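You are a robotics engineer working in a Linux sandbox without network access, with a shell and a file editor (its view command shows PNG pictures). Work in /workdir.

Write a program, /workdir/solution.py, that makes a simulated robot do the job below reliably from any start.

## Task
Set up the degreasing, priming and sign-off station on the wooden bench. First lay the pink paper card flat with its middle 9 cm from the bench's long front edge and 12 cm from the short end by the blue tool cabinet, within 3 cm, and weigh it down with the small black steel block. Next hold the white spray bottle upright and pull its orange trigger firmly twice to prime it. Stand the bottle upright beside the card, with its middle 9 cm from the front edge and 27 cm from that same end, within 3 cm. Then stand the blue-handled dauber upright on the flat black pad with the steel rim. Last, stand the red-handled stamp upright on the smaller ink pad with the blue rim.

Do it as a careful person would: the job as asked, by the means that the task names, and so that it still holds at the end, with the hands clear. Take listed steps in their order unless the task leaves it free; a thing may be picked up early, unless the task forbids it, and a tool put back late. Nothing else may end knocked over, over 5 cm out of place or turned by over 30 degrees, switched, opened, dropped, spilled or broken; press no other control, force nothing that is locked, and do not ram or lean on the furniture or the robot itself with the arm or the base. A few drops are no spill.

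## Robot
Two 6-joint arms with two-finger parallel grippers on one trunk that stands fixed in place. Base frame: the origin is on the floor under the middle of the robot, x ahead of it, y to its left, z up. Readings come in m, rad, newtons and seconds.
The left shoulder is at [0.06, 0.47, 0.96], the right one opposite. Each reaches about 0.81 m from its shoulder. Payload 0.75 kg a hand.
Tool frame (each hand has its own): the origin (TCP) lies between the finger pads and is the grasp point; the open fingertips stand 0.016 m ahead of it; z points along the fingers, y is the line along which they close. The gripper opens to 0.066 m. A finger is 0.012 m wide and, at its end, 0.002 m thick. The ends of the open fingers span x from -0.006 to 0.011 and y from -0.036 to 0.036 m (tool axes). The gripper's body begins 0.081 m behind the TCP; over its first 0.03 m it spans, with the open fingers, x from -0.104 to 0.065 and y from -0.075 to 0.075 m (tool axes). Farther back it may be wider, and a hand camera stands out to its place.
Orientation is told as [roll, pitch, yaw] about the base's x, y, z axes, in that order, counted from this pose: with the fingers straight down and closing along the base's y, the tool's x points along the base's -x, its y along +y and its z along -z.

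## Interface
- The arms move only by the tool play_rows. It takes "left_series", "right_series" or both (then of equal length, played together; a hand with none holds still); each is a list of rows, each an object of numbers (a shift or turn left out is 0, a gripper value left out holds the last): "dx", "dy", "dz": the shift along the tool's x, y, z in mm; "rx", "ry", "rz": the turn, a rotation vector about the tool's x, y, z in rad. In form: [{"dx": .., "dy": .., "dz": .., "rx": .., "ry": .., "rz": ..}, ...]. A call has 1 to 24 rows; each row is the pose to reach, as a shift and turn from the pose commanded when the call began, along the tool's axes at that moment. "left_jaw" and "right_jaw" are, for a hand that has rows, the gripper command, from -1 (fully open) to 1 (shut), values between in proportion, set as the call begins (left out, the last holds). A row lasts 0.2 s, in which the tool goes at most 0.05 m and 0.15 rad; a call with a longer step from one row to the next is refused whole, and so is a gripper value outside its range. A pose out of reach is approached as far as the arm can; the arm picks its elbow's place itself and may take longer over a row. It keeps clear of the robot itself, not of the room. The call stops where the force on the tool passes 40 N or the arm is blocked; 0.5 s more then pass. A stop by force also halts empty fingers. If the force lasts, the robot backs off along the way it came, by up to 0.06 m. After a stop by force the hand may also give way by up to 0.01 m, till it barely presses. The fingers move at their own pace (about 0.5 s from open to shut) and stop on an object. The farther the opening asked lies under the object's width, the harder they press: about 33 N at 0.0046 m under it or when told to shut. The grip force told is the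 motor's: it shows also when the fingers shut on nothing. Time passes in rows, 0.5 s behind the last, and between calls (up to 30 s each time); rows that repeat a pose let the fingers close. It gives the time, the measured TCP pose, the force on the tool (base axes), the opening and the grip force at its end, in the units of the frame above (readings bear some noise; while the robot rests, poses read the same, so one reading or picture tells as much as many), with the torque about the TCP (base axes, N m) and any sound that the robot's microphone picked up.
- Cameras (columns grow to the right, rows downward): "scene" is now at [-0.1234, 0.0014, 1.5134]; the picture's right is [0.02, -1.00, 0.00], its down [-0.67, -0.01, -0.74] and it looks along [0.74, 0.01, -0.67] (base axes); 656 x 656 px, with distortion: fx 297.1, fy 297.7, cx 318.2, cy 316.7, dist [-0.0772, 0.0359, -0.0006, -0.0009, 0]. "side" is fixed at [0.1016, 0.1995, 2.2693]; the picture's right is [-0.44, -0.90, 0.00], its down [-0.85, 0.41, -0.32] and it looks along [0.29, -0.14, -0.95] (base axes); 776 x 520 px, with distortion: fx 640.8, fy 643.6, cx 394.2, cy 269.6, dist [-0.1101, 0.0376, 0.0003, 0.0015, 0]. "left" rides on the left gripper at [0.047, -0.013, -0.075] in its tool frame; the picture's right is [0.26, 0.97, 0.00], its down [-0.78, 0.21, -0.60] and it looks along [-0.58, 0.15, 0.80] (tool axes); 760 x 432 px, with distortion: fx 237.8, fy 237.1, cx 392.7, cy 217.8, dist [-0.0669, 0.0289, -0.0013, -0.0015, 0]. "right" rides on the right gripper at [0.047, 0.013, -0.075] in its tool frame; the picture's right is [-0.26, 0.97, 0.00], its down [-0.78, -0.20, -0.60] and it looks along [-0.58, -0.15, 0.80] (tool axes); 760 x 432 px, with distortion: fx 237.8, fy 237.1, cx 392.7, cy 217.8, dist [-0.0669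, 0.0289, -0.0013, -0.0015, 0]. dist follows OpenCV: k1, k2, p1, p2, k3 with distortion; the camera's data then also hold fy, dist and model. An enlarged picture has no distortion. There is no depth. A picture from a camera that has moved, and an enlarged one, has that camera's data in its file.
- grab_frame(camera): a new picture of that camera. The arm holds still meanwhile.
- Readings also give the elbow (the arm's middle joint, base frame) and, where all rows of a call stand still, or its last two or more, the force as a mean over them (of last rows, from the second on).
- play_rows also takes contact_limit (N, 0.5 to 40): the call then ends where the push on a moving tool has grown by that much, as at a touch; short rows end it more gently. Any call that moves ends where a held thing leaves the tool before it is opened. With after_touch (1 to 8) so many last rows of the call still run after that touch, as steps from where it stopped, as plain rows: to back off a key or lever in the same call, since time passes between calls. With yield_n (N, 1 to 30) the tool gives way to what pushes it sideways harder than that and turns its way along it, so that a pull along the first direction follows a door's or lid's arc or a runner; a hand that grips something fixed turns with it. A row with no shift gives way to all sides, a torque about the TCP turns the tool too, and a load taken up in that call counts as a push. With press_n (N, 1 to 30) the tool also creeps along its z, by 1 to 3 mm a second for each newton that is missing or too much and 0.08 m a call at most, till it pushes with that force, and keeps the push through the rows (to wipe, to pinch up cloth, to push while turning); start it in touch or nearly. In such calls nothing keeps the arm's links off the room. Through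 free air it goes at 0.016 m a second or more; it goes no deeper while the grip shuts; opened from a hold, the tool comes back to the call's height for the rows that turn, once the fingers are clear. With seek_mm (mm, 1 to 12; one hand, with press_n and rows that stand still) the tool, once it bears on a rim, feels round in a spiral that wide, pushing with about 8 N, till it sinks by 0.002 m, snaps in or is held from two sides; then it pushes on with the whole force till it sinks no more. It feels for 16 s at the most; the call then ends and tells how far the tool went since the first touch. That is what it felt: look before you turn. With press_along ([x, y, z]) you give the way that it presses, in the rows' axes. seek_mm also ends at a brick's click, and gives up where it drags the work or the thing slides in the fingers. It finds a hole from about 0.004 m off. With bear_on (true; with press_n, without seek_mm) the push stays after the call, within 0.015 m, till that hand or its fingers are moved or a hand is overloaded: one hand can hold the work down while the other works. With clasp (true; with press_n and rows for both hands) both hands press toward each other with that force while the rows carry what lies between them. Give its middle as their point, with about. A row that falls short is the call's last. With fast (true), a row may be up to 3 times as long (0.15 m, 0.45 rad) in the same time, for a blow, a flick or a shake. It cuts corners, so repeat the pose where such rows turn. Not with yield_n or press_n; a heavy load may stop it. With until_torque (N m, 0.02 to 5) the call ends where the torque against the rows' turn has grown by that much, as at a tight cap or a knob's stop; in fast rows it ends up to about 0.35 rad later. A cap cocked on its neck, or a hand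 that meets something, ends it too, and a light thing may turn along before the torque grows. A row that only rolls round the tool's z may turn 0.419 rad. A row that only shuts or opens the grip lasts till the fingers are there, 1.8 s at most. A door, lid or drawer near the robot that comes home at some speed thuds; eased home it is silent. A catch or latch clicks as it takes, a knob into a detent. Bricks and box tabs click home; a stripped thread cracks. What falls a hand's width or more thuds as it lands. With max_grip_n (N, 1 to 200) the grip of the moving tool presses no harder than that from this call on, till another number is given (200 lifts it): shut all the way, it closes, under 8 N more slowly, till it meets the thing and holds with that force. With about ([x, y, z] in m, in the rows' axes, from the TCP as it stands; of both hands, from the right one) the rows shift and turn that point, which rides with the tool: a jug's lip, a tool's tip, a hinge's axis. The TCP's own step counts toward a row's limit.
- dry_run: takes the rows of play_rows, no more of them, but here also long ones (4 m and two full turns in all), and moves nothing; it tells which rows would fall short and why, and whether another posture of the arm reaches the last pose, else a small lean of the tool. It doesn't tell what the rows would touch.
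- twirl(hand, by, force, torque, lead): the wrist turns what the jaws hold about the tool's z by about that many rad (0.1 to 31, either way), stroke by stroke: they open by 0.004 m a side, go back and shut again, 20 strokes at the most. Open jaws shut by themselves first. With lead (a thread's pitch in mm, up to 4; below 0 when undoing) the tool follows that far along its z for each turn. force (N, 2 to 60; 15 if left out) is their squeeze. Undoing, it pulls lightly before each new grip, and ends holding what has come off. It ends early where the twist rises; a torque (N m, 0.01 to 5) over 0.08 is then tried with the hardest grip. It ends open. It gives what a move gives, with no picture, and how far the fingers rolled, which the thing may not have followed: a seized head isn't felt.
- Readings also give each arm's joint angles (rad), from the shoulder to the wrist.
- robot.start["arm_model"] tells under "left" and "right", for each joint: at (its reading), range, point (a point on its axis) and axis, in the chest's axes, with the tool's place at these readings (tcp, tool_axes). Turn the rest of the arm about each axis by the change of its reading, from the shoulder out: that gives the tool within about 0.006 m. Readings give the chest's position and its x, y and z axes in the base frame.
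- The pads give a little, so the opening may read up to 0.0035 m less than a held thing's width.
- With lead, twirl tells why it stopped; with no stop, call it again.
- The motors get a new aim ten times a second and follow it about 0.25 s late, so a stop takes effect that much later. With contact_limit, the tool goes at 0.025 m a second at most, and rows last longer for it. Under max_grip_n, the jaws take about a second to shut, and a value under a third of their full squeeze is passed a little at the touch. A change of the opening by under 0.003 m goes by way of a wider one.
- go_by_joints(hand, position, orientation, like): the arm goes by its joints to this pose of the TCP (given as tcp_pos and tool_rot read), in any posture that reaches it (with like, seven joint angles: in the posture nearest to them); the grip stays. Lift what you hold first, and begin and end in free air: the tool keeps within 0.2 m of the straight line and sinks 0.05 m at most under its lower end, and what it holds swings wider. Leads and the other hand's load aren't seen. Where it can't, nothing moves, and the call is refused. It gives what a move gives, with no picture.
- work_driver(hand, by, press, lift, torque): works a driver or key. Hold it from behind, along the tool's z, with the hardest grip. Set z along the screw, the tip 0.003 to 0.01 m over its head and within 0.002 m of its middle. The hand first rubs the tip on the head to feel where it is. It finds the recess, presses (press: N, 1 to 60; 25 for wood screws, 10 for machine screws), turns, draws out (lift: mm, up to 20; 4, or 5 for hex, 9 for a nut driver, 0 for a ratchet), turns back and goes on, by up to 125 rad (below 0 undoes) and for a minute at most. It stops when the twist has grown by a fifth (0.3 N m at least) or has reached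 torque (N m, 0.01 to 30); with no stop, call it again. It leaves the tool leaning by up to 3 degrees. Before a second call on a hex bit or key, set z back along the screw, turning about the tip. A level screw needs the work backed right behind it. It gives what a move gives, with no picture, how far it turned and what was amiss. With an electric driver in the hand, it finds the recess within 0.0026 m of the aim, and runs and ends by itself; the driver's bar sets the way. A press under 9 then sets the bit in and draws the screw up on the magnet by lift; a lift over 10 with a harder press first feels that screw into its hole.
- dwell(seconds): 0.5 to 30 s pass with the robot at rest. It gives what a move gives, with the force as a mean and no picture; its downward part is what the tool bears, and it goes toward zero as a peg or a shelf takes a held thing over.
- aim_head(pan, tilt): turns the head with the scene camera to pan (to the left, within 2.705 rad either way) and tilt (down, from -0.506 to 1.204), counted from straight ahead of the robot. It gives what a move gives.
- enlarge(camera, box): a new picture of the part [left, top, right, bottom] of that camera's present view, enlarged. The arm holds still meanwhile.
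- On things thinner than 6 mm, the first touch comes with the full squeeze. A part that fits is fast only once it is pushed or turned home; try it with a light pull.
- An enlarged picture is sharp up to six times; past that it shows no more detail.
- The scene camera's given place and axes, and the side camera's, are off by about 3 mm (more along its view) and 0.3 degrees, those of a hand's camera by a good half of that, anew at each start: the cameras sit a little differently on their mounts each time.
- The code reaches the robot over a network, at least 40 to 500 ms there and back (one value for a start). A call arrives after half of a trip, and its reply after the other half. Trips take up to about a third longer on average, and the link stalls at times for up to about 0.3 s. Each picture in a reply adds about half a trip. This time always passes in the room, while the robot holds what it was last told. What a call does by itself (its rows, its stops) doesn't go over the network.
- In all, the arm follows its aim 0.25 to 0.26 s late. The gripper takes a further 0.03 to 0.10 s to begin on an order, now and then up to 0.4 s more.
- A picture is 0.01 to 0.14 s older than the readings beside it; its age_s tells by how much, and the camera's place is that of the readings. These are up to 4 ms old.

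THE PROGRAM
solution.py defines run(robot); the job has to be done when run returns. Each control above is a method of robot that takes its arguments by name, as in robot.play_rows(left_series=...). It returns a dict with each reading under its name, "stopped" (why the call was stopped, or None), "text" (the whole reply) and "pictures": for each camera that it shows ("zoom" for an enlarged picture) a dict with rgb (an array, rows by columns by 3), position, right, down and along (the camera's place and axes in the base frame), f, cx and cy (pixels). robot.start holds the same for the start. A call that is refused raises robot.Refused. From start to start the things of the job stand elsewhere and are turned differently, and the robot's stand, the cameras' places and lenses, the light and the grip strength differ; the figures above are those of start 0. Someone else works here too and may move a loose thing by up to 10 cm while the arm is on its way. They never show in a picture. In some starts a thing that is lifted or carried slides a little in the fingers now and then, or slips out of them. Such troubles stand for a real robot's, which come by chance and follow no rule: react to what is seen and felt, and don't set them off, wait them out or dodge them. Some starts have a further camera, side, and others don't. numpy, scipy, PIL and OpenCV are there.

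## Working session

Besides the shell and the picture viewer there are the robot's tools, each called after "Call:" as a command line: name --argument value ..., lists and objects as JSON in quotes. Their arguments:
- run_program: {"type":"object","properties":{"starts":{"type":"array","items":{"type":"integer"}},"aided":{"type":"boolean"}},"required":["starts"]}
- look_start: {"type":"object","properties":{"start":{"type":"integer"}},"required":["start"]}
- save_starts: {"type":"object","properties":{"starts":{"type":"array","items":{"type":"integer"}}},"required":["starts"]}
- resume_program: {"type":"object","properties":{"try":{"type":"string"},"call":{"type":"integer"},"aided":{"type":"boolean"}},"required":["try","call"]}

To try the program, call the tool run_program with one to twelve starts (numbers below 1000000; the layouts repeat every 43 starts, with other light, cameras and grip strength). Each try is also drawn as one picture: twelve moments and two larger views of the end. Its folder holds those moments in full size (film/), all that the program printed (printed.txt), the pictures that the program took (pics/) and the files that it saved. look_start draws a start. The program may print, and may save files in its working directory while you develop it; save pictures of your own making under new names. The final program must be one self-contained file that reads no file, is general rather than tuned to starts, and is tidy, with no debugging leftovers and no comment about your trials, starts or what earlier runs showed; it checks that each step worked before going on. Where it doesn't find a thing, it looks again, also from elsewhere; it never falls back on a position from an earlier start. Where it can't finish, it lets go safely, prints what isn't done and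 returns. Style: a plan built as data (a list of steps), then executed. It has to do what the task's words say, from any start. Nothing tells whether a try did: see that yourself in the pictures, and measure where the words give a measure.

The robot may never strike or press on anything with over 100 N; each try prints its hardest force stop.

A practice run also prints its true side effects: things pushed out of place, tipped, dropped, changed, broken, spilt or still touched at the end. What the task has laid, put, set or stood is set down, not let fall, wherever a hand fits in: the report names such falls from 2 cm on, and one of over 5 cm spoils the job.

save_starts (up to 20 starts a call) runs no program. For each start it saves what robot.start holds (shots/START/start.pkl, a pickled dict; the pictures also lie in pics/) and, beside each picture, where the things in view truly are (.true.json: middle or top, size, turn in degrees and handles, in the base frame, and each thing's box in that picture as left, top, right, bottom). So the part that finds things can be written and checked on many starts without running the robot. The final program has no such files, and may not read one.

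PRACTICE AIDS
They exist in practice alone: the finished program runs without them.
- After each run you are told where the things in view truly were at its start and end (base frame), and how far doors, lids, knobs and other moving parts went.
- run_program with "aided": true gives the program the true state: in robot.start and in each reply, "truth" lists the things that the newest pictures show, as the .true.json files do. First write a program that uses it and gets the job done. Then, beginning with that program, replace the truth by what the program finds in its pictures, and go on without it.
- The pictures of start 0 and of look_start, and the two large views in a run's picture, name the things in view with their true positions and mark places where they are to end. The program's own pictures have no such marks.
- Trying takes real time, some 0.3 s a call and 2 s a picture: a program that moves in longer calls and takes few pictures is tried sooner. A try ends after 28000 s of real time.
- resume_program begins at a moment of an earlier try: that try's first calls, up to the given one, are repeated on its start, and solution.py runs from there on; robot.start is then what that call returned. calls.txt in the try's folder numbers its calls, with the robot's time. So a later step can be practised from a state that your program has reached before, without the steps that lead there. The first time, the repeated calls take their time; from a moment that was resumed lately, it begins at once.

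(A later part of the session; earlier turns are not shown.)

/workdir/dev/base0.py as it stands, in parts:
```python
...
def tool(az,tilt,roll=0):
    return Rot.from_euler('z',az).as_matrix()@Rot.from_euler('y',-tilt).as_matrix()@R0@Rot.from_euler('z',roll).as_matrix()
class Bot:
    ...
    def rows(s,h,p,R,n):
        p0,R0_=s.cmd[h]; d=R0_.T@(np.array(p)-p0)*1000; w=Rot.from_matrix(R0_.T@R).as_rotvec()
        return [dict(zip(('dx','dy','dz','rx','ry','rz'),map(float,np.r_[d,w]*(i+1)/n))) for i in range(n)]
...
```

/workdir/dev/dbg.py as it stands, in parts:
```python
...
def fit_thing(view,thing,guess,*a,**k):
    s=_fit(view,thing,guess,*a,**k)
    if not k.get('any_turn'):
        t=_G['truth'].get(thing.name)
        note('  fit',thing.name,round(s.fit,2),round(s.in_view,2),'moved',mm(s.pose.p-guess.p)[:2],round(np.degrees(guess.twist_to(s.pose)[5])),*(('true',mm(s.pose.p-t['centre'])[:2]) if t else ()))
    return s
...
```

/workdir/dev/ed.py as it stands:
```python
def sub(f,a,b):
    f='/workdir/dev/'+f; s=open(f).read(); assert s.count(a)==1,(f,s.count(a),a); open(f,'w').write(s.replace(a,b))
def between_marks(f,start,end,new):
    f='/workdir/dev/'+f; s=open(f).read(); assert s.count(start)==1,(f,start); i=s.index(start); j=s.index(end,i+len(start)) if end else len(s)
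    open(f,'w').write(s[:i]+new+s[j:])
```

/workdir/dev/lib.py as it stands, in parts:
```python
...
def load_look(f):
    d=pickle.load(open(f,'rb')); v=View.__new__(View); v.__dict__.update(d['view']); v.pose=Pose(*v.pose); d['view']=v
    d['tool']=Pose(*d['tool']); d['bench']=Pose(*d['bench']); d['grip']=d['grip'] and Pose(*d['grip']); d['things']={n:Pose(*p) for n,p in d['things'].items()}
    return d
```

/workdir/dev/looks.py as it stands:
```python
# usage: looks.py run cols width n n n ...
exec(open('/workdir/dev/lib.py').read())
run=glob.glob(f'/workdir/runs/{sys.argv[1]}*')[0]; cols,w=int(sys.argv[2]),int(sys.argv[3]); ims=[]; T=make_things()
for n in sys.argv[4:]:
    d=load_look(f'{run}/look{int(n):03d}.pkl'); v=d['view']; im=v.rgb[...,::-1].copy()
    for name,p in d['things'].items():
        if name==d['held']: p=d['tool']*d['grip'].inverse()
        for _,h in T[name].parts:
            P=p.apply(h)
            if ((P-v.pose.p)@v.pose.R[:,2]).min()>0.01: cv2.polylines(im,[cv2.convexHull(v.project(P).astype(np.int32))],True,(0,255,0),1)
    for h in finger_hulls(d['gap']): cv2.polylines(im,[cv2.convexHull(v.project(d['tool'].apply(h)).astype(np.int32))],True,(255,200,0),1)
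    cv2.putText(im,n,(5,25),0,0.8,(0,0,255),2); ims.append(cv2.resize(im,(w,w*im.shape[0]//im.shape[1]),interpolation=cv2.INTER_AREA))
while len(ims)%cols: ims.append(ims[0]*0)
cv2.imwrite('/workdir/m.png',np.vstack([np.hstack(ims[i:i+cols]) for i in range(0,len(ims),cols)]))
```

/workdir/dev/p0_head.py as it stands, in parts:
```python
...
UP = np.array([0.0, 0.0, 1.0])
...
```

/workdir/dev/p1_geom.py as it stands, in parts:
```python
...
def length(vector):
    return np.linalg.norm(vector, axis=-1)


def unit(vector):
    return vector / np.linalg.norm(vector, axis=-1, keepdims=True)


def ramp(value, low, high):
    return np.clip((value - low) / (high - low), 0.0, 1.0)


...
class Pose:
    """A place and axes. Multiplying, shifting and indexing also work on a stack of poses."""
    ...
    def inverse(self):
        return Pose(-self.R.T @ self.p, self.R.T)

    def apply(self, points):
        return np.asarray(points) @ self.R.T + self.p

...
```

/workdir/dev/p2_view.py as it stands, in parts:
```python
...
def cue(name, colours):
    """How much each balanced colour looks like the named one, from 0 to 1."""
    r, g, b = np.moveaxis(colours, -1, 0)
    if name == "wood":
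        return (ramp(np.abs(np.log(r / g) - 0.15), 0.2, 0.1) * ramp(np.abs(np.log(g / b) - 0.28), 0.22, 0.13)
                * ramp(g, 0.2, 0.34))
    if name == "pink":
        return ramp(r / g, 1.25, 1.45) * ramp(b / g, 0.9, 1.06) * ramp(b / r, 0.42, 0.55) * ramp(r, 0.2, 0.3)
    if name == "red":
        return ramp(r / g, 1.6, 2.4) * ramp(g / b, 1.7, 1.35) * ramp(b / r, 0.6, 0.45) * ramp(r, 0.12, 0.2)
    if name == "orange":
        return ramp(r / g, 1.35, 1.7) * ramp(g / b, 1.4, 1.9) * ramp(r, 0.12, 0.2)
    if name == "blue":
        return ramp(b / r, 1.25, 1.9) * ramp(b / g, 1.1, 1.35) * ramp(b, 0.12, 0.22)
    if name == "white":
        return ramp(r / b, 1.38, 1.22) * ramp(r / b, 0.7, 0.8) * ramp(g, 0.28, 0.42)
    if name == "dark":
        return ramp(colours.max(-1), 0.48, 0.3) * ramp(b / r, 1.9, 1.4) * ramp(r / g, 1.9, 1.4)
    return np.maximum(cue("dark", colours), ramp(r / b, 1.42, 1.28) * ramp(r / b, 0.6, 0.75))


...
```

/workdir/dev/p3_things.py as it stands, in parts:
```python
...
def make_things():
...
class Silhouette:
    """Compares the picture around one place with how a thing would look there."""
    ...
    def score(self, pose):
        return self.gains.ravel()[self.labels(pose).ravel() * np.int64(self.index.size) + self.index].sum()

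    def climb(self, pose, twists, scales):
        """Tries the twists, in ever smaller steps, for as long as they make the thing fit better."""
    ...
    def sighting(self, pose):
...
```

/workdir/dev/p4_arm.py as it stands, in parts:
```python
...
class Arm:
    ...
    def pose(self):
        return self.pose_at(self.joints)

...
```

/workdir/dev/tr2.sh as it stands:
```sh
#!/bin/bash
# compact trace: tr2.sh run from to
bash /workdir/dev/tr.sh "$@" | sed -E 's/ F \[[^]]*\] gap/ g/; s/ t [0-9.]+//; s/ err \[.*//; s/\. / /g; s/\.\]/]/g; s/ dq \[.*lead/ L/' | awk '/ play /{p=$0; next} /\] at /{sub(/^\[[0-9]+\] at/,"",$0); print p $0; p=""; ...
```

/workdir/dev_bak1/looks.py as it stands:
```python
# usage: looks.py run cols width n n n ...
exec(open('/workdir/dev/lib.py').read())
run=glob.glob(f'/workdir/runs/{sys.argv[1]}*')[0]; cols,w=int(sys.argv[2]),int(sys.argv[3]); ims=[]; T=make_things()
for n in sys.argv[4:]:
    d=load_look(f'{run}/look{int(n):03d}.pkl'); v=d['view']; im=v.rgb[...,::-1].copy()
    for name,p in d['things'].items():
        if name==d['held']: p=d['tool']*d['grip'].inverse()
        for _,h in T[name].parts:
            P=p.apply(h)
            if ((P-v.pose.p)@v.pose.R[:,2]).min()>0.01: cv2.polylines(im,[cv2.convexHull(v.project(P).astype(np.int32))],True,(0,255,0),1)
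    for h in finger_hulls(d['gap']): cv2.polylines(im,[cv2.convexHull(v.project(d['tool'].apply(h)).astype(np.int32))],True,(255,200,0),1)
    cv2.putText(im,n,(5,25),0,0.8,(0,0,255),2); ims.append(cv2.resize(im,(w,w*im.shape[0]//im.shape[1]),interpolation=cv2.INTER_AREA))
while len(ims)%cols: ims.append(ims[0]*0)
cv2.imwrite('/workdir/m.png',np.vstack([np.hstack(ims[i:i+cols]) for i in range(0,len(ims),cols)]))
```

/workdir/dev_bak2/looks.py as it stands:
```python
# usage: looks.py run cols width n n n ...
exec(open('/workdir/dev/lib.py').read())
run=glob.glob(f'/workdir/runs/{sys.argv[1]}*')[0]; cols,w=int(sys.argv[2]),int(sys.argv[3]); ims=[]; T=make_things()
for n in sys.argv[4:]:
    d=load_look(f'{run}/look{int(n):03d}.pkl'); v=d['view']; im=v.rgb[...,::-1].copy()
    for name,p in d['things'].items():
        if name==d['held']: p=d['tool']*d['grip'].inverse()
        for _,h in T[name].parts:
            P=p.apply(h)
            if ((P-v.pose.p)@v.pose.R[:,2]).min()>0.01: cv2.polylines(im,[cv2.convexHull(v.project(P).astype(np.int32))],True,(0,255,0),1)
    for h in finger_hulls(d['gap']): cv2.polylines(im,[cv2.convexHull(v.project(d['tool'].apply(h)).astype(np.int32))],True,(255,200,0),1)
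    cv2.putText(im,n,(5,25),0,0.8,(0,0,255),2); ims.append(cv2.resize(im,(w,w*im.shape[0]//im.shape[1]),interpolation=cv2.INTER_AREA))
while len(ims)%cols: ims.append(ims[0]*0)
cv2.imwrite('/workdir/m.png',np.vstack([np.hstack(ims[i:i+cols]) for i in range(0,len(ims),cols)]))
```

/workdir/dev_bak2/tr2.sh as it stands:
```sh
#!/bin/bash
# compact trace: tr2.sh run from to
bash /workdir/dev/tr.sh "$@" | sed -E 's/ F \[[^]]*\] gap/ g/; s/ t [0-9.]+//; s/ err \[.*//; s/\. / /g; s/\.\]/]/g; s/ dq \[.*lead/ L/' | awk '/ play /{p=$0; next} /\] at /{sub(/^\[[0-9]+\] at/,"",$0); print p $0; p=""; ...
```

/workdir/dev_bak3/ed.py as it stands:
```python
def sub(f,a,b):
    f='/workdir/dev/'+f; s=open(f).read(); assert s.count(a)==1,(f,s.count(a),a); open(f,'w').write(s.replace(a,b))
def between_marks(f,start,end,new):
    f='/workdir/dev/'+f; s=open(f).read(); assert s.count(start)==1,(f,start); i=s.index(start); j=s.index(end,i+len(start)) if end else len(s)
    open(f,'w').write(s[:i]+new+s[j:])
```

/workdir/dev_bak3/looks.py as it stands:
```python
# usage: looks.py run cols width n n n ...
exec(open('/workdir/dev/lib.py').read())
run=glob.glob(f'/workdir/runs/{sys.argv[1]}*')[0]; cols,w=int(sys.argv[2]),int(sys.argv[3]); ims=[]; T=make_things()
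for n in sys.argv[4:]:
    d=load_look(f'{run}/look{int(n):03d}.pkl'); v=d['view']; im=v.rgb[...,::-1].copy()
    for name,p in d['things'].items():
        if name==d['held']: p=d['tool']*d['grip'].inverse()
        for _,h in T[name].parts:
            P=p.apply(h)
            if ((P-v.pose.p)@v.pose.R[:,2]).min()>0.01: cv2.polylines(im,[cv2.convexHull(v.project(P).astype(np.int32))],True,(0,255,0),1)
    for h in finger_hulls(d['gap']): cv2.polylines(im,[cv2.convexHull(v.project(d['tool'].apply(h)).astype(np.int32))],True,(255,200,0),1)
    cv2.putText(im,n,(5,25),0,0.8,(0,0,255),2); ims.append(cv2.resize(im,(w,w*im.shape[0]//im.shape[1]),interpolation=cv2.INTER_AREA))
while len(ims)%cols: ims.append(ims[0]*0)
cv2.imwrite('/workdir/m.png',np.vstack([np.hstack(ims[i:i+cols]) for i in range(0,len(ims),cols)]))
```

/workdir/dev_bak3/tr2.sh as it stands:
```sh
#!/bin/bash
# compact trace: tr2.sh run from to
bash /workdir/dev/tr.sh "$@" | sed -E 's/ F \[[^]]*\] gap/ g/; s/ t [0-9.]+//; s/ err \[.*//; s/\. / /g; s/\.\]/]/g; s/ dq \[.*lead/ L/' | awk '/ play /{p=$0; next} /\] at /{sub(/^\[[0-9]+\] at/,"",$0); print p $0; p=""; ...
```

```bash
cd /workdir; bash dev/tr2.sh 020_start34 143 190; python3 - <<'E'
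exec(open('/workdir/dev/lib.py').read())
import os
T=make_things()
for run in sorted(glob.glob('/workdir/runs/01[89]*')+glob.glob('/workdir/runs/020*')):
    for f in sorted(glob.glob(run+'/look*.pkl')):
        d=load_look(f)
        if not d['held'] or d['held']=='bottle': continue
        th=T[d['held']]; p=d['tool']*d['grip'].inverse(); t=d['truth'][d['held']]
        others=[]
        for n,q in d['things'].items():
            if n!=d['held']: T[n].pose=q; others.append(T[n])
        v=d['view']; tool=d['tool']
        s=Silhouette(v,th,p,d['bench'],others,slack=0.025)
        tw=np.array([np.r_[tool.R[:,0]*0.001,0,0,0],np.r_[tool.R[:,2]*0.001,0,0,0],np.r_[unit(p.p-v.pose.p+UP*th.height*.6)*0.001,0,0,0],np.r_[np.cross(tool.R[:,1]*0.02,p.p-tool.p),tool.R[:,1]*0.02]])
        b0=s.score(p); b,q=s.climb(p,tw,(6,3,1)); g0=s.sighting(p); g=s.sighting(q)
        tilt=np.degrees(np.arccos(q.R[2,2]))
        print(os.path.basename(run),f[-7:-4],d['held'],'est z',round((p.p[2]-.9)*1000),'fit z',round((q.p[2]-.9)*1000),'true',round((t['foot_top_z'][0]-.9)*1000),'| tilt',round(np.degrees(np.arccos(p.R[2,2]))),round(tilt),t['tilt'],'| xy err',((p.apply(UP*th.height/2)-t['centre'])[:2]*1000).round(),((q.apply(UP*th.height/2)-t['centre'])[:2]*1000).round(),'| fit',round(g0.fit,2),round(g.fit,2),round(g.in_view,2),'gain',round(b/max(b0,1),2))
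E
```

```text
[143] play l 6 g 0.0402 0.0  [404.4 120.1 105.9] miss [-0 -0.4 -0.6] [0 0.1 -0.1] L [2 -26 -10 -1 6 -7]
[144] look left fix [-0.3 -0.4 0.5] [0.1 -0.1 -0.1]
[144] fit dauber 0.92 0.63 moved [1.4 0.9] 14 true [0.2 1.6]
[144] DONE {'dauber': [54.0, 488.0], 'primer pad': [51.0, 487.0]}
[144] STEP stand the stamp on the ink pad
[144] choose stamp right head -10 tilt 52 top True turn 6 goal [284.2 155.7 13] lift 17.0 0.9
[144] choose stamp right head -50 tilt 38 top True turn 56 goal [275.2 155.7 13] lift 17.0 0.8
[146] play l 14 g 0.0402 0.0  [269.7 548.4 248.3] miss [-1.1 5.4 -1.8] [-0.5 0.1 0.1] L [45 -14 -0 -31 0 48]
[149] play r 11 g 0.0537 0.0  [565.2 -290.8 114.7] miss [-1.1 1.2 1.7] [-0.2 -0.1 0.3] L [5 14 -12 -14 -5 1]
[150] look right fix [0.3 -0.7 0.1] [-0.1 0 -0.1]
[150] fit stamp 0.91 1.0 moved [-2.1 1.6] 0 true [-1.7 -1.5]
[151] play r 2 g 0.0537 0.1  [566.6 -292 106.2] miss [-0.1 1.2 -2.1] [-0 -0.1 -0.2] L [-3 9 4 -3 -5 2]
[152] look right fix [-0 -0 -0] [-0.1 0 -0]
[152] fit stamp 0.92 1.0 moved [-0.3 0.4] -2 true [-2.1 -1.1]
[153] play r 3 g 0.0537 0.1  [579.5 -308.2 81] miss [-0.2 -0.1 -1.3] [-0.1 0.4 0.2] L [-3 7 5 -16 -7 9]
[154] look right fix [0.1 -0.2 -0] [0 0 -0]
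[154] fit stamp 0.88 0.99 moved [0.8 -0.3] 2 true [-1.3 -1.5]
[155] play r 2 g 0.0537 0.1  [588.7 -317.8 65.1] miss [0.2 0.9 -0.7] [-0.2 -0.1 0] L [-5 -9 8 -11 -8 -3]
[157] play r 2 g 0.0266 24.2  [587.8 -318.6 88.9] miss [-1.9 0.4 4.6] [0.8 -0 -0.3] L [-2 -30 -13 -9 2 1]
[157] choose stamp NONE [] 0.1
[158] play r 6 g 0.0266 23.1  [589.4 -317.9 64.4] miss [1.7 -0.2 4.1] [-0.6 -0.6 0.1] L [1 15 11 -5 -10 9]
[160] play r 6 g 0.0443 0.0  [572.4 -295.2 93.4] miss [1.6 0 -0.3] [0.1 -0.1 0.1] L [6 -32 -8 -10 5 3]
[161] look right fix [-0.1 -0.1 0] [-0.1 0 -0]
[161] fit stamp 0.92 1.0 moved [-1.2 0] 0 true [-1.4 -1.6]
[163] play r 11 g 0.0443 0.0  [272.2 -545.7 246.4] miss [-0.6 -3 0.8] [0 -0.3 -0.1] L [22 -14 3 -19 9 26]
[167] fit card 0.96 0.77 moved [0.5 0.5] 0 true [1.1 -1.5]
[167] fit bottle 0.85 0.75 moved [0.7 -1.2] 3 true [0 2.4]
[167] fit stamp 0.87 0.92 moved [1.4 -1.4] 0 true [0 -3]
[167] fit dauber 0.82 0.53 moved [3.3 2.1] 9 true [3.5 3.7]
[167] fit ink pad 0.71 0.9 moved [1.8 0] 0 true [2.3 -0]
[167] fit primer pad 0.9 0.75 moved [1.8 -1.2] 0 true [-1.6 -0.8]
[167] fit block 0.74 1.0 moved [1.2 0] 0 true [0.3 -2.3]
[167] fit card 0.94 0.77 moved [-0.7 -0.5] -1 true [0.4 -2]
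[167] fit stamp 0.92 0.92 moved [0 0] 1 true [0 -3]
[167] fit ink pad 0.79 0.9 moved [-0.9 -1.4] 0 true [1.4 -1.4]
[167] fit block 0.8 1.0 moved [-1.2 0] 0 true [-0.9 -2.3]
[167] fit dauber 0.84 0.54 moved [1.1 -1.3] -22 true [4.7 2.4]
[167] fit primer pad 0.92 0.77 moved [0 0] 0 true [-1.6 -0.8]
[167] choose stamp right head -30 tilt 38 top True turn 26 goal [276.1 154.3 13] lift 17.0 1.2
[167] choose stamp right head -10 tilt 45 top True turn 6 goal [285.1 154.3 13] lift 17.0 0.7
[170] play r 14 g 0.0542 0.0  [504.9 -305.6 150] miss [-0.1 1.4 -0.1] [0 -0.1 -0] L [7 11 -10 -13 -2 -5]
[171] look right fix [-0.2 0.5 0.1] [-0.2 0 0.3]
[171] fit stamp 0.87 0.98 moved [-1.2 0.7] 1 true [-1.2 -2.3]
[172] play r 6 g 0.0542 0.2  [548.3 -313.3 103] miss [-1.4 1.6 -0.4] [-0.2 -0.2 0.2] L [-6 12 -16 -0 -1 -9]
[173] look right fix [0 0 -0.5] [0.1 0.1 -0.1]
[173] fit stamp 0.9 0.98 moved [-0.5 0] -2 true [-1.7 -2.3]
[174] play r 3 g 0.0542 0.0  [573 -317.4 79.7] miss [0.7 0.4 -0.4] [0.2 0.3 0.3] L [-3 10 -12 -16 1 8]
[175] look right fix [0.4 0.1 0.4] [-0 -0.1 0.1]
[175] fit stamp 0.91 0.99 moved [0.1 0.4] 2 true [-1.5 -2]
[176] play r 2 g 0.0542 0.0  [587.1 -321.4 65] miss [0.1 -1 -0.3] [-0.5 0.3 -0.1] L [-2 8 -7 -19 -10 8]
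[178] play r 2 g 0.0268 23.8  [587.7 -321.2 88.7] miss [-0.8 0.1 3.2] [0.6 -0.1 -0.1] L [0 -31 -4 -19 2 13]
[178] choose stamp right head -9 tilt 45 top True turn 6 goal [285.1 154.3 13] lift 17.0 0.0
[179] play r 8 g 0.0264 24.1  [665.2 -197.2 86.4] miss [-0.3 0 -9.1] [-0.5 0.3 -0.7] L [2 2 -11 -1 3 -10]
[180] look right fix [0.5 0.5 1.3] [0.1 -0.1 -0]
[180] fit ink pad 0.0 0.01 moved [7.7 -12.7] 39 true [-25.9 -67.1]
[181] fit ink pad 0.76 0.29 moved [24.5 48.9] 33 true [-9.1 -5.5]
[182] play r 2 g 0.0264 23.8  [665.2 -196.9 88.1] miss [-0.3 0.4 -2.4] [-0.1 0.6 0.2] L [-3 -50 13 -11 -12 2]
[183] play r 6 g 0.0264 23.8  [666.3 -198 85.2] miss [0.8 -0.7 10.6] [0.4 -0.7 -0.1] L [3 -39 23 -24 -19 16]
[185] play r 6 g 0.0444 0.0  [633.6 -196.8 119.9] miss [0 -0.7 8] [-0.1 -0.8 -0.1] L [1 -41 16 -11 -9 9]
[186] look right fix [-0.4 -0.8 -0.9] [-0.2 0.1 -0]
[186] fit stamp 0.75 0.51 moved [-4.3 -2.6] -4 true [-6.3 -2.3]
[186] DONE {'stamp': [282.0, 151.0], 'ink pad': [285.0, 154.0]}
[188] play r 14 g 0.0444 0.1  [273.3 -544.6 245.1] miss [-0.3 -2.2 -0.8] [0.1 -0.2 -0.3] L [17 -11 3 -18 6 19]
018_start0 040 block est z 28 fit z 19 true 26 | tilt 1 10 0 | xy err [4. 0.] [7. 0.] | fit 0.82 0.94 0.88 gain 1.11
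018_start0 107 dauber est z 39 fit z 44 true 39 | tilt 1 1 1 | xy err [6. 4.] [6. 5.] | fit 1.0 0.98 0.32 gain 1.11
018_start0 136 stamp est z 37 fit z 37 true 37 | tilt 1 3 2 | xy err [4. 3.] [4. 3.] | fit 0.78 0.79 0.33 gain 1.07
019_start2 037 block est z 16 fit z 15 true 16 | tilt 0 18 1 | xy err [-0. -3.] [ 1. -3.] | fit 0.83 0.9 0.83 gain 1.1
019_start2 098 dauber est z 33 fit z 20 true 33 | tilt 1 10 1 | xy err [4. 4.] [ 4. 13.] | fit 0.61 0.72 0.36 gain 1.66
019_start2 118 stamp est z 21 fit z 19 true 20 | tilt 1 4 1 | xy err [ 2. -3.] [ 3. -1.] | fit 0.8 0.84 0.39 gain 1.1
019_start3 019 stamp est z 20 fit z 23 true 20 | tilt 0 1 0 | xy err [ 5. -4.] [ 5. -5.] | fit 0.71 0.74 0.64 gain 1.03
019_start4 024 ink pad est z 19 fit z 14 true 14 | tilt 0 2 3 | xy err [ 0. -8.] [ 0. -8.] | fit 0.38 0.61 0.98 gain 1.32
019_start4 057 block est z 18 fit z 17 true 18 | tilt 1 5 1 | xy err [-1. -7.] [-1. -8.] | fit 0.81 0.83 0.82 gain 1.03
019_start4 079 ink pad est z 21 fit z 20 true 21 | tilt 0 0 0 | xy err [-1. -7.] [-1. -7.] | fit 0.52 0.55 0.97 gain 1.02
019_start4 134 dauber est z 33 fit z 31 true 32 | tilt 1 7 0 | xy err [ 1. -4.] [ 6. -3.] | fit 0.81 0.91 0.34 gain 1.15
019_start4 157 stamp est z 27 fit z 29 true 27 | tilt 1 10 1 | xy err [ 0. -8.] [ 4. -3.] | fit 0.66 0.73 0.51 gain 1.28
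019_start9 019 stamp est z 21 fit z 24 true 20 | tilt 0 1 1 | xy err [7. 6.] [7. 5.] | fit 0.88 0.88 0.62 gain 1.04
019_start9 055 block est z 24 fit z 15 true 22 | tilt 0 8 0 | xy err [9. 2.] [12.  2.] | fit 0.83 0.93 0.9 gain 1.13
020_start12 021 ink pad est z 18 fit z 15 true 18 | tilt 1 1 1 | xy err [-3. -3.] [ 2. -2.] | fit 0.6 0.83 0.94 gain 1.51
020_start12 054 block est z 24 fit z 21 true 24 | tilt 1 3 1 | xy err [-0. -7.] [-1. -4.] | fit 0.78 0.85 0.85 gain 1.09
020_start12 071 ink pad est z 21 fit z 19 true 21 | tilt 0 4 0 | xy err [-2. -5.] [-1. -4.] | fit 0.41 0.59 0.98 gain 1.24
020_start12 132 dauber est z 33 fit z 30 true 33 | tilt 0 7 0 | xy err [-2. -7.] [ 4. -6.] | fit 0.85 0.96 0.34 gain 1.18
020_start12 152 stamp est z 26 fit z 31 true 26 | tilt 0 12 0 | xy err [-1. -7.] [ 4. -2.] | fit 0.57 0.63 0.52 gain 1.25
020_start21 048 ink pad est z 19 fit z 15 true 18 | tilt 0 0 0 | xy err [ 3. -1.] [ 4. -1.] | fit 0.37 0.4 0.96 gain 1.03
020_start21 081 block est z 22 fit z 2 true 21 | tilt 0 17 0 | xy err [13. -1.] [-5.  1.] | fit 0.4 0.62 0.95 gain 18.93
020_start21 083 block est z 20 fit z 0 true 19 | tilt 0 8 1 | xy err [12. -7.] [-4.  7.] | fit 0.46 0.69 0.95 gain 3.54
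020_start21 085 block est z 19 fit z -2 true 18 | tilt 0 43 0 | xy err [13. -1.] [-8.  2.] | fit 0.38 0.52 0.98 gain 8.97
020_start21 102 ink pad est z 22 fit z 19 true 20 | tilt 0 0 0 | xy err [ 2. -2.] [ 3. -2.] | fit 0.4 0.47 0.97 gain 1.08
020_start21 161 dauber est z 39 fit z 42 true 38 | tilt 0 0 0 | xy err [0. 0.] [0. 1.] | fit 0.97 0.94 0.36 gain 1.01
020_start21 181 stamp est z 27 fit z 30 true 27 | tilt 0 2 1 | xy err [ 2. -3.] [ 2. -4.] | fit 0.68 0.69 0.44 gain 1.08
020_start34 036 block est z 22 fit z 15 true 20 | tilt 1 11 0 | xy err [-2. -2.] [-3. -3.] | fit 0.9 0.97 0.87 gain 1.07
020_start34 138 dauber est z 42 fit z 42 true 42 | tilt 2 3 2 | xy err [-2.  1.] [-1.  2.] | fit 0.91 0.95 0.31 gain 1.09
020_start34 180 stamp est z 22 fit z 16 true 2 | tilt 0 30 2 | xy err [-2. -0.] [12. -0.] | fit 0.2 0.87 0.53 gain 1.78
020_start5 032 ink pad est z 21 fit z 10 true 10 | tilt 0 6 3 | xy err [ 3. -2.] [ 1. -2.] | fit 0.1 0.55 0.99 gain 2.51
020_start5 065 block est z 23 fit z 20 true 23 | tilt 1 6 1 | xy err [2. 0.] [3. 1.] | fit 0.75 0.8 0.86 gain 1.05
020_start5 086 ink pad est z 20 fit z 18 true 20 | tilt 0 1 0 | xy err [ 4. -2.] [ 3. -3.] | fit 0.45 0.51 0.98 gain 1.06
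020_start9 023 stamp est z 22 fit z 26 true 21 | tilt 0 2 1 | xy err [8. 4.] [8. 3.] | fit 0.74 0.81 0.74 gain 1.02
020_start9 059 block est z 20 fit z 15 true 20 | tilt 1 4 0 | xy err [7. 3.] [ 8. -2.] | fit 0.85 0.88 0.74 gain 1.04
020_start9 170 dauber est z 37 fit z 32 true 37 | tilt 1 7 0 | xy err [4. 2.] [10.  4.] | fit 0.83 0.96 0.37 gain 1.21
020_start9 190 stamp est z 30 fit z 36 true 29 | tilt 0 0 1 | xy err [6. 4.] [7. 4.] | fit 0.78 0.8 0.51 gain 1.17
```

```bash
cd /workdir; python3 - <<'E'
exec(open('/workdir/dev/ed.py').read())
sub('p2_view.py','''        return ramp(r / b, 1.38, 1.22) * ramp(r / b, 0.7, 0.8) * ramp(g, 0.28, 0.42)''',
'''        return ramp(g / b, 1.24, 1.16) * ramp(r / b, 0.7, 0.8) * ramp(r / g, 1.35, 1.25) * ramp(g, 0.16, 0.26)''')
E
cat > dev/t12.py <<'E'
# verdicts for all things in all stored hand looks
exec(open('/workdir/dev/lib.py').read())
import os
T=make_things(); rows=[]
for run in sorted(sum([glob.glob(f'/workdir/runs/{a}*') for a in sys.argv[1:]],[])):
    for f in sorted(glob.glob(run+'/look*.pkl')):
        d=load_look(f); v=d['view']
        for n,t in T.items(): t.pose=d['things'].get(n)
        if d['held']: T[d['held']].pose=d['tool']*d['grip'].inverse()
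        for n,th in T.items():
            if th.pose is None or n==d['held'] or n not in d['truth']: continue
            if length(th.pose.p-v.pose.p)>0.45: continue
            others=[o for o in T.values() if o is not th and o.pose is not None]
            if ((th.pose.apply(th.points)-v.pose.p)@v.pose.R[:,2]).max()<0.02: continue
            e=Silhouette(v,th,th.pose,d['bench'],others).sighting(th.pose)
            if e.in_view<0.08: continue
            g=fit_thing(v,th,th.pose,d['bench'],others)
            c=np.array(d['truth'][n]['centre'])
            rows.append((os.path.basename(run),f[-7:-4],d['side'],n,e.in_view,e.fit,g.in_view,g.fit,length(g.pose.p-th.pose.p)*1000,length((th.pose.p-c)[:2])*1000,length((g.pose.p-c)[:2])*1000,length(th.pose.p-v.pose.p)*1000))
pickle.dump(rows,open('/tmp/rows.pkl','wb'))
E
time python3 dev/t12.py 019 020; python3 - <<'E'
import pickle,numpy as np
R=pickle.load(open('/tmp/rows.pkl','rb')); print(len(R))
for n in sorted({r[3] for r in R}):
    a=np.array([r[4:] for r in R if r[3]==n and r[9]<15]); w=a[:,0]>0.35
    print(n,len(a),w.sum(),'exp fit pct',np.percentile(a[w,1],[0,2,10,50]).round(2),'found fit',np.percentile(a[w,3],[0,2,10,50]).round(2),'shift',np.percentile(a[w,4],[50,90,98,100]).round(),'| glimpse exp',np.percentile(a[~w,1],[0,5,20,50]).round(2) if (~w).any() else '')
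print('suspicious')
for r in R:
    if r[9]>15 or (r[4]>0.2 and r[5]<0.25 and (r[7]<0.42 or r[8]>25)): print(r[:4],np.round(r[4:],2).tolist())
E
```

```text
828
block 143 113 exp fit pct [0.   0.27 0.38 0.78] found fit [0.   0.31 0.48 0.8 ] shift [ 1.  7. 26. 33.] | glimpse exp [0.   0.14 0.41 0.67]
bottle 112 75 exp fit pct [0.35 0.41 0.53 0.74] found fit [0.47 0.5  0.56 0.77] shift [ 4. 10. 23. 40.] | glimpse exp [0.12 0.33 0.44 0.58]
card 190 149 exp fit pct [0.36 0.64 0.84 0.93] found fit [-0.09  0.73  0.9   0.94] shift [ 2.  3. 13. 92.] | glimpse exp [0.47 0.68 0.81 0.89]
dauber 31 29 exp fit pct [0.43 0.48 0.53 0.7 ] found fit [0.63 0.64 0.65 0.75] shift [ 2.  7. 24. 26.] | glimpse exp [0.36 0.36 0.36 0.36]
ink pad 161 135 exp fit pct [0.33 0.37 0.43 0.58] found fit [0.37 0.45 0.5  0.64] shift [1. 3. 6. 7.] | glimpse exp [0.13 0.18 0.45 0.59]
primer pad 51 38 exp fit pct [0.2  0.24 0.71 0.86] found fit [0.42 0.48 0.61 0.91] shift [  3.  11.  91. 145.] | glimpse exp [-0.21 -0.15  0.15  0.74]
stamp 102 90 exp fit pct [0.65 0.68 0.79 0.89] found fit [0.67 0.75 0.84 0.9 ] shift [1. 3. 4. 5.] | glimpse exp [0.   0.48 0.88 0.95]
suspicious
('019_start2', '019', 'right', 'ink pad') [0.32, 0.13, 0.0, 0.0, 40.1, 4.59, 36.62, 258.15]
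('019_start2', '021', 'right', 'ink pad') [0.25, 0.14, 0.0, 0.0, 39.22, 4.59, 36.81, 257.63]
('019_start4', '036', 'right', 'primer pad') [0.67, 0.2, 0.42, 0.58, 144.85, 7.37, 152.17, 369.43]
('019_start4', '040', 'right', 'card') [0.74, 0.28, 0.83, 0.91, 22.39, 27.34, 5.01, 105.56]
('019_start9', '024', 'right', 'block') [0.22, 0.0, 0.46, 0.52, 31.15, 8.32, 39.45, 267.53]
('020_start21', '035', 'right', 'ink pad') [1.0, 0.0, 0.99, 0.68, 30.88, 43.93, 13.31, 156.18]
('020_start21', '037', 'right', 'ink pad') [1.0, 0.01, 1.0, 0.66, 64.67, 65.88, 3.39, 218.02]
('020_start21', '064', 'right', 'card') [0.71, 0.35, 0.52, 0.92, 18.54, 19.07, 2.68, 108.03]
('020_start21', '083', 'right', 'card') [0.54, 0.5, 0.4, 0.92, 32.47, 35.39, 4.19, 121.31]
('020_start21', '090', 'right', 'card') [0.67, 0.58, 0.67, 0.88, 12.5, 15.82, 4.39, 152.09]
('020_start21', '093', 'right', 'card') [0.79, 0.71, 0.81, 0.94, 12.52, 15.82, 3.91, 257.23]
('020_start21', '095', 'right', 'card') [0.75, 0.65, 0.78, 0.83, 13.67, 15.82, 2.62, 211.93]
('020_start21', '097', 'right', 'card') [0.71, 0.59, 0.75, 0.74, 14.06, 15.82, 2.13, 199.66]
('020_start21', '102', 'right', 'card') [0.48, 0.69, 0.43, 0.91, 11.8, 15.82, 4.9, 151.67]
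('020_start21', '107', 'right', 'card') [0.66, 0.69, 0.62, 0.95, 11.86, 15.82, 4.63, 171.35]
('020_start21', '120', 'left', 'card') [0.1, 0.21, 0.2, 0.89, 11.88, 15.82, 5.91, 443.76]
('020_start21', '127', 'right', 'card') [0.7, 0.62, 0.76, 0.98, 12.2, 15.82, 4.6, 300.49]
('020_start21', '129', 'right', 'card') [0.4, 0.65, 0.38, 0.97, 12.3, 15.82, 4.53, 295.0]
('020_start21', '148', 'left', 'card') [0.08, -0.17, 0.0, 0.0, 50.41, 15.82, 57.18, 356.09]
('020_start21', '172', 'right', 'card') [0.79, 0.69, 0.76, 0.97, 13.01, 15.82, 3.69, 241.64]
('020_start21', '174', 'right', 'card') [0.72, 0.73, 0.65, 0.98, 13.01, 15.82, 3.69, 207.06]
('020_start21', '176', 'right', 'card') [0.68, 0.75, 0.6, 0.96, 13.0, 15.82, 4.07, 191.63]
('020_start21', '181', 'right', 'card') [0.59, 0.59, 0.62, 0.96, 12.0, 15.82, 4.44, 204.97]
('020_start21', '187', 'right', 'card') [0.71, 0.54, 0.71, 0.95, 12.36, 15.82, 3.77, 232.52]
('020_start34', '060', 'left', 'block') [0.28, 0.01, 0.0, 0.0, 19.23, 2.7, 21.56, 417.88]
('020_start34', '088', 'left', 'bottle') [0.57, 0.49, 0.53, 0.83, 19.09, 23.69, 5.07, 267.5]
('020_start34', '154', 'right', 'block') [0.92, 0.18, 0.24, 0.36, 32.9, 2.47, 35.32, 205.7]
('020_start34', '180', 'right', 'ink pad') [0.08, 0.13, 0.01, 0.0, 14.85, 63.95, 71.93, 176.23]
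('020_start34', '186', 'right', 'ink pad') [0.42, -0.04, 0.26, 0.26, 47.3, 63.95, 19.47, 213.34]
('020_start5', '048', 'right', 'card') [0.78, 0.43, 0.77, 0.92, 16.12, 16.97, 5.04, 108.55]
('020_start5', '133', 'left', 'block') [0.52, 0.0, 0.0, 0.0, 28.35, 4.47, 31.19, 437.93]
('020_start5', '150', 'left', 'bottle') [0.6, 0.3, 0.52, 0.77, 109.34, 111.25, 2.58, 295.94]
('020_start5', '155', 'right', 'bottle') [0.76, 0.35, 0.4, 0.84, 95.98, 93.65, 7.11, 314.4]
('020_start5', '155', 'right', 'primer pad') [0.34, -0.12, 0.42, 0.25, 64.22, 1.99, 64.85, 442.62]
('020_start5', '162', 'right', 'bottle') [0.76, 0.0, 0.0, 0.0, 183.3, 548.34, 625.59, 324.98]
('020_start5', '169', 'right', 'bottle') [0.68, 0.0, 0.0, 0.0, 165.5, 548.34, 602.08, 285.44]
('020_start5', '176', 'right', 'bottle') [0.57, 0.0, 0.0, 0.0, 179.41, 548.34, 617.24, 279.13]
('020_start8', '031', 'right', 'stamp') [0.21, 0.91, 0.21, 0.95, 2.65, 15.38, 17.9, 283.03]
('020_start8', '033', 'right', 'card') [0.83, -0.48, 0.0, 0.0, 162.69, 82.29, 239.23, 162.76]
('020_start8', '040', 'right', 'card') [1.0, -0.26, 0.0, 0.0, 227.04, 82.29, 307.75, 221.68]
('020_start8', '047', 'right', 'card') [1.0, -0.27, 0.0, 0.0, 184.12, 82.29, 264.25, 221.8]
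('020_start8', '047', 'right', 'stamp') [0.39, 0.94, 0.39, 0.95, 0.5, 16.48, 16.94, 309.38]
('020_start8', '054', 'right', 'card') [1.0, -0.26, 0.0, 0.0, 241.32, 82.29, 316.81, 219.33]
('020_start8', '061', 'right', 'card') [1.0, -0.27, 0.0, 0.0, 237.02, 82.29, 312.04, 221.68]
('020_start9', '105', 'left', 'bottle') [0.49, 0.0, 0.56, 0.74, 33.54, 17.92, 15.66, 330.2]
('020_start9', '140', 'left', 'bottle') [0.61, 0.58, 0.58, 0.74, 15.2, 19.56, 10.17, 271.12]
real	0m49.136s
user	0m45.359s
sys	0m3.972s
```

```bash
cd /workdir; bash dev/tr2.sh 020_start21 60 92 | grep -v "look right fix" | cut -c1-150; python3 dev/looks.py 020_start21 2 760 77 81 83 90 2>&1 | tail -1; ls runs/020_start21/look0[789]*
```

```text
[60] fit card 0.92 0.81 moved [0.5 0.5] 0 true [3.1 -1]
[61] play r 2 g 0.0318 0.0  [477.4 -81.8 26.6] miss [0.4 -0.1 -0.2] [-0.1 -0.1 0.1] L [4 6 12 -1 -12 -3]
[62] play r 6 g 0.0318 0.1  [477 -79.5 19.5] miss [2.1 -3.5 3.1] [0.2 -0.3 -0.4] L [11 35 14 -12 -8 -0]
[63] play r 15 g 0.032 0.0  [475.7 -213.6 19.9] miss [-5.6 8.3 0.4] [0.1 0.1 0.8] L [-14 -1 10 -26 3 -4]
[64] fit card 0.92 0.52 moved [3 18.3] -1 true [2.6 -0.8]
[65] play r 3 g 0.032 0.0  [478.6 -239.7 19.7] miss [0.2 0.5 -0.2] [0.2 0.1 0.3] L [-14 -4 14 -30 -2 1]
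[66] fit card 0.92 0.51 moved [0.5 2.5] 0 true [2.8 -0.3]
[67] play r 6 g 0.032 0.0  [479.3 -240.5 22.4] miss [0.6 -1.9 -1.6] [-0.4 0 -0.3] L [-0 -33 -7 -5 -0 2]
[68] play r 4 g 0.032 0.0  [479.2 -240.5 68.5] miss [-0.2 0 1] [0.5 -0.1 0.3] L [2 -31 -8 -12 -2 12]
[69] fit card 0.94 0.97 moved [0.3 -3.9] -1 true [3.1 -1.2]
[69] DONE {'card': [91.0, 136.0]}
[69] STEP weigh the card down with the block
[69] choose block right head -14 tilt 30 top True turn 12 goal [90.8 152.2 1] lift 19.0 0.7
[69] choose block right head 0 tilt 0 top False turn 12 goal [90.8 152.2 1] lift 19.0 0.7
[71] play r 10 g 0.0579 0.1  [447.2 -324.7 139.9] miss [-1 1.2 -1.1] [0.6 0.3 0.4] L [11 -24 6 -16 -0 1]
[72] fit block 0.83 1.0 moved [3 -1.3] -3 true [5 -4.9]
[73] play r 6 g 0.0579 0.1  [451.4 -326.7 74.7] miss [0.2 0.3 -0.3] [0.1 -0.4 0.3] L [4 13 -0 -14 2 14]
[74] fit block 0.68 1.0 moved [2.4 -1.7] -3 true [7.5 -6.6]
[75] play r 3 g 0.0579 0.0  [453.6 -326.8 42.4] miss [-0.1 1.8 0.4] [0 0.2 0.3] L [0 10 5 -6 -4 17]
[76] fit block 0.64 0.99 moved [3.8 -0.8] -1 true [11.3 -7.4]
[77] play r 2 g 0.0579 0.0  [457 -329.4 21.4] miss [-0.5 -0.1 0.4] [-0.3 -0.1 0] L [-3 11 5 -10 -5 12]
[79] play r 2 g 0.0295 30.7  [456.9 -330.2 37.2] miss [-0.6 -0.8 -3.2] [-0.1 0.4 -0.2] L [-1 -30 -15 -9 6 3]
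[79] choose block right head -124 tilt 1 top False turn 20 goal [90.8 152.2 1] lift 19.0 0.0
[80] play r 7 g 0.0295 30.6  [474.9 -198.4 41.6] miss [-0.3 -0.3 1.2] [0.3 -0.2 0.1] L [6 10 -21 -10 12 -1]
[81] fit card 0.9 0.41 moved [32 -3] 0 true [35.1 -4.2]
[81] choose block right head -17 tilt 0 top True turn -30 goal [122.8 149.2 1] lift 19.0 0.2
[82] play r 6 g 0.0295 31.3  [508.1 -198.8 40.1] miss [0.5 0.7 -0.3] [-0.3 0.4 -0.2] L [-1 -1 -3 -5 -4 4]
[83] fit card 0.92 0.4 moved [-32.5 0.9] 0 true [2.7 -3.2]
[83] choose block right head -103 tilt 1 top True turn 30 goal [90.4 150.1 1] lift 19.0 0.2
[84] play r 6 g 0.0295 31.4  [474.4 -200.5 38.9] miss [-0.3 -0.4 -1.5] [0 0 0.2] L [6 -40 7 -6 -6 0]
[85] fit card 0.9 0.44 moved [12.8 0] 0 true [15.5 -3.2]
[86] play r 2 g 0.0295 31.1  [487.6 -200.3 36.6] miss [0.1 -0.2 3.1] [0 -0.3 0.1] L [-1 4 -8 -9 -1 0]
[87] play r 6 g 0.0295 31.3  [488.4 -200.1 23.7] miss [0.9 -0 6.2] [0.1 -0.3 0] L [-1 10 20 3 -22 5]
[89] play r 6 g 0.0476 0.1  [488.2 -199.3 70.2] miss [0.4 0.3 1.4] [0.2 -0 -0.3] L [2 -36 -3 -1 -3 -2]
[90] fit block 0.74 1.0 moved [-9.3 -2.8] -1 true [4.1 -4]
[90] DONE {'card': [103.0, 134.0], 'block': [95.0, 147.0]}
[90] STEP put the ink pad back, if it was in the way
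[90] choose ink pad right head -21 tilt 15 top True turn 19 goal [72.5 60.9 0] lift 20.0 0.2
[90] choose ink pad right head -21 tilt 15 top True turn 19 goal [72.5 60.9 0] lift 20.0 0.2
[92] play r 4 g 0.0657 0.0  [553.8 -299.5 133.2] miss [-0.2 -0.7 -0.6] [-0 0 0.2] L [1 -33 -7 -16 -9 8]
FileNotFoundError: [Errno 2] No such file or directory: '/workdir/runs/020_start21/look077.pkl'
runs/020_start21/look072.pkl
runs/020_start21/look074.pkl
runs/020_start21/look076.pkl
runs/020_start21/look081.pkl
runs/020_start21/look083.pkl
runs/020_start21/look085.pkl
runs/020_start21/look090.pkl
runs/020_start21/look093.pkl
runs/020_start21/look095.pkl
runs/020_start21/look097.pkl
```

```bash
cd /workdir; python3 dev/looks.py 020_start21 2 760 74 76 81 85
```

```text
(no output)
```

View /workdir/m.png

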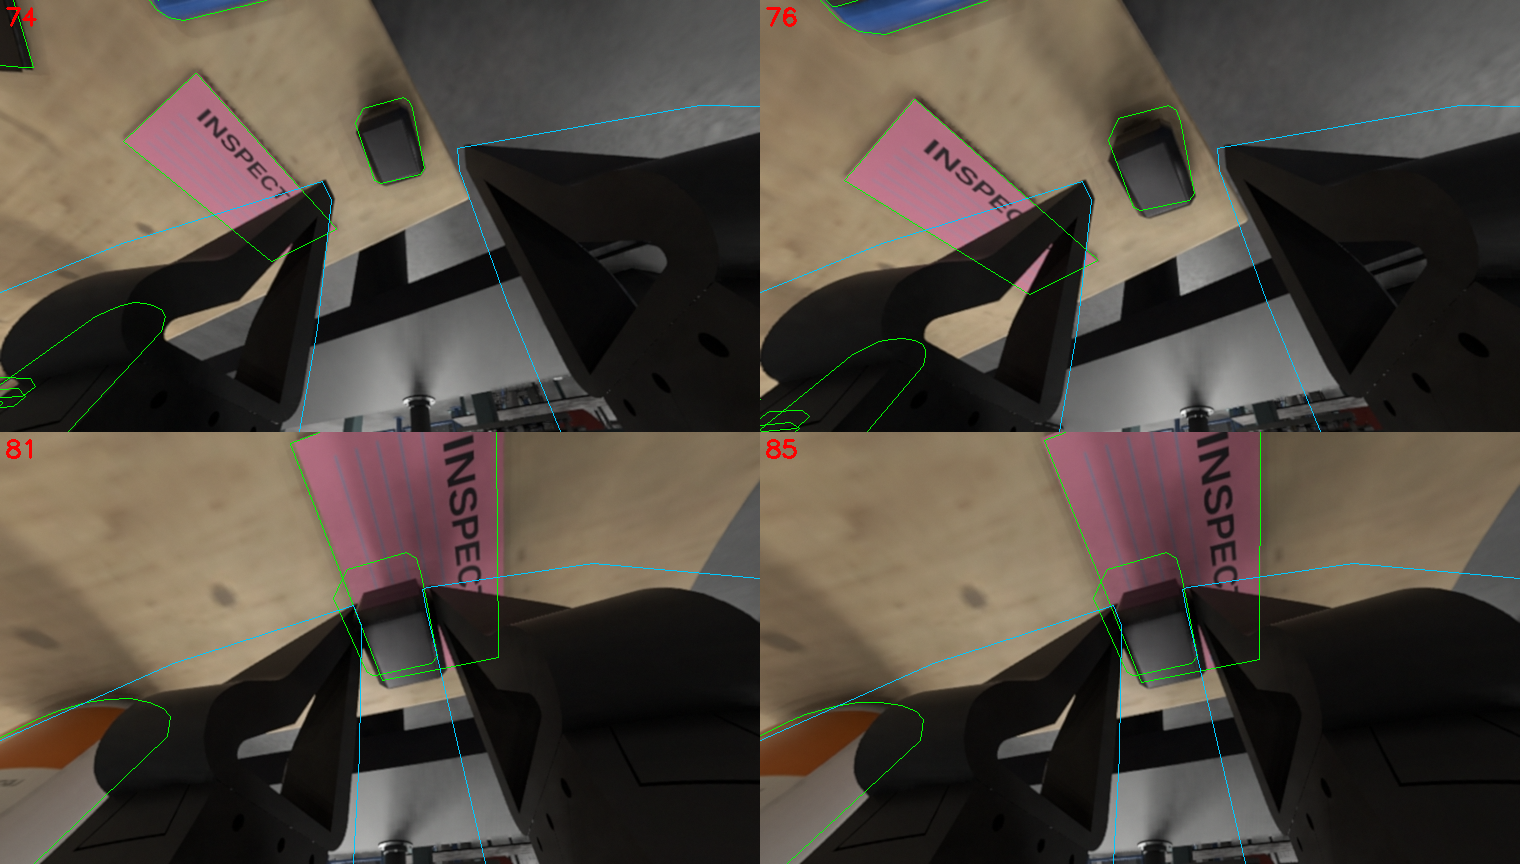

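```bash
cd /workdir; cat > dev/t13.py <<'E'
exec(open('/workdir/dev/lib.py').read())
import os
T=make_things(); cases=[]
for run in sorted(glob.glob('/workdir/runs/01[89]*')+glob.glob('/workdir/runs/020*')):
    ds=[(f,load_look(f)) for f in sorted(glob.glob(run+'/look*.pkl'))]
    d=ds[0][1]; off=d['things']['card'].p[:2]-np.array(d['truth']['card']['centre'][:2])
    for f,d in ds:
        if d['held']=='block' or 'block' not in d['things']: continue
        p=d['things']['block']; t=d['truth']['block']
        if length(p.p-d['tool'].p)>0.16 or length(p.p[:2]-t['centre'][:2])>0.02: continue
        cases.append((os.path.basename(run)+f[-8:-4],d,np.array(t['centre'][:2])+off))
old=cue
def trial(fn):
    global cue
    cue=lambda n,c: fn(c) if n=='dark' else old(n,c)
    out=[]
    for name,d,true in cases:
        for n,t in T.items(): t.pose=d['things'].get(n)
        th=T['block']; others=[o for o in T.values() if o is not th and o.pose is not None]
        g=fit_thing(d['view'],th,Pose(np.r_[true,th.pose.p[2]],th.pose.R),d['bench'],others)
        if g.in_view>0.35: out.append((length(g.pose.p[:2]-true)*1000,g.fit))
    o=np.array(out); return len(o),np.percentile(o[:,0],[50,80,95,100]).round(1),np.percentile(o[:,1],[0,5,50]).round(2)
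def parts(c): return np.moveaxis(c,-1,0)
def mk(a,b,n0,n1,top):
    def f(c):
        r,g,bl=parts(c); m=c.max(-1)
        return np.maximum(ramp(m,a,b),ramp(r/bl,n0,n1)*ramp(m,top+0.15,top))*ramp(bl/r,1.9,1.4)*ramp(r/g,1.9,1.4)
    return f
print('old',trial(lambda c:old('dark',c)))
for a in [(0.3,0.18,1.42,1.28,0.6),(0.24,0.14,1.42,1.28,0.6),(0.24,0.14,1.36,1.22,0.6),(0.36,0.22,1.42,1.28,0.6),(0.3,0.18,1.42,1.28,0.45),(0.2,0.1,1.48,1.32,0.6)]: print(a,trial(mk(*a)))
E
time python3 dev/t13.py
```

```text
old (87, array([ 2.3,  5.5,  9.9, 16.9]), array([0.31, 0.41, 0.79]))
(0.3, 0.18, 1.42, 1.28, 0.6) (83, array([ 2.5,  3.7,  4.8, 10.1]), array([0.58, 0.66, 0.86]))
(0.24, 0.14, 1.42, 1.28, 0.6) (82, array([ 3.1,  5.9,  8.5, 13.5]), array([0.6 , 0.66, 0.81]))
(0.24, 0.14, 1.36, 1.22, 0.6) (82, array([ 3.2,  6.2,  8.5, 13.5]), array([0.6 , 0.66, 0.81]))
(0.36, 0.22, 1.42, 1.28, 0.6) (84, array([2.3, 3.1, 3.9, 6.4]), array([0.53, 0.66, 0.86]))
(0.3, 0.18, 1.42, 1.28, 0.45) (83, array([ 2.5,  3.4,  4.8, 10.5]), array([0.49, 0.57, 0.86]))
(0.2, 0.1, 1.48, 1.32, 0.6) (82, array([ 3.6,  6.6,  9.3, 15.4]), array([0.5 , 0.62, 0.79]))
real	0m30.689s
user	0m29.793s
sys	0m1.077s
```

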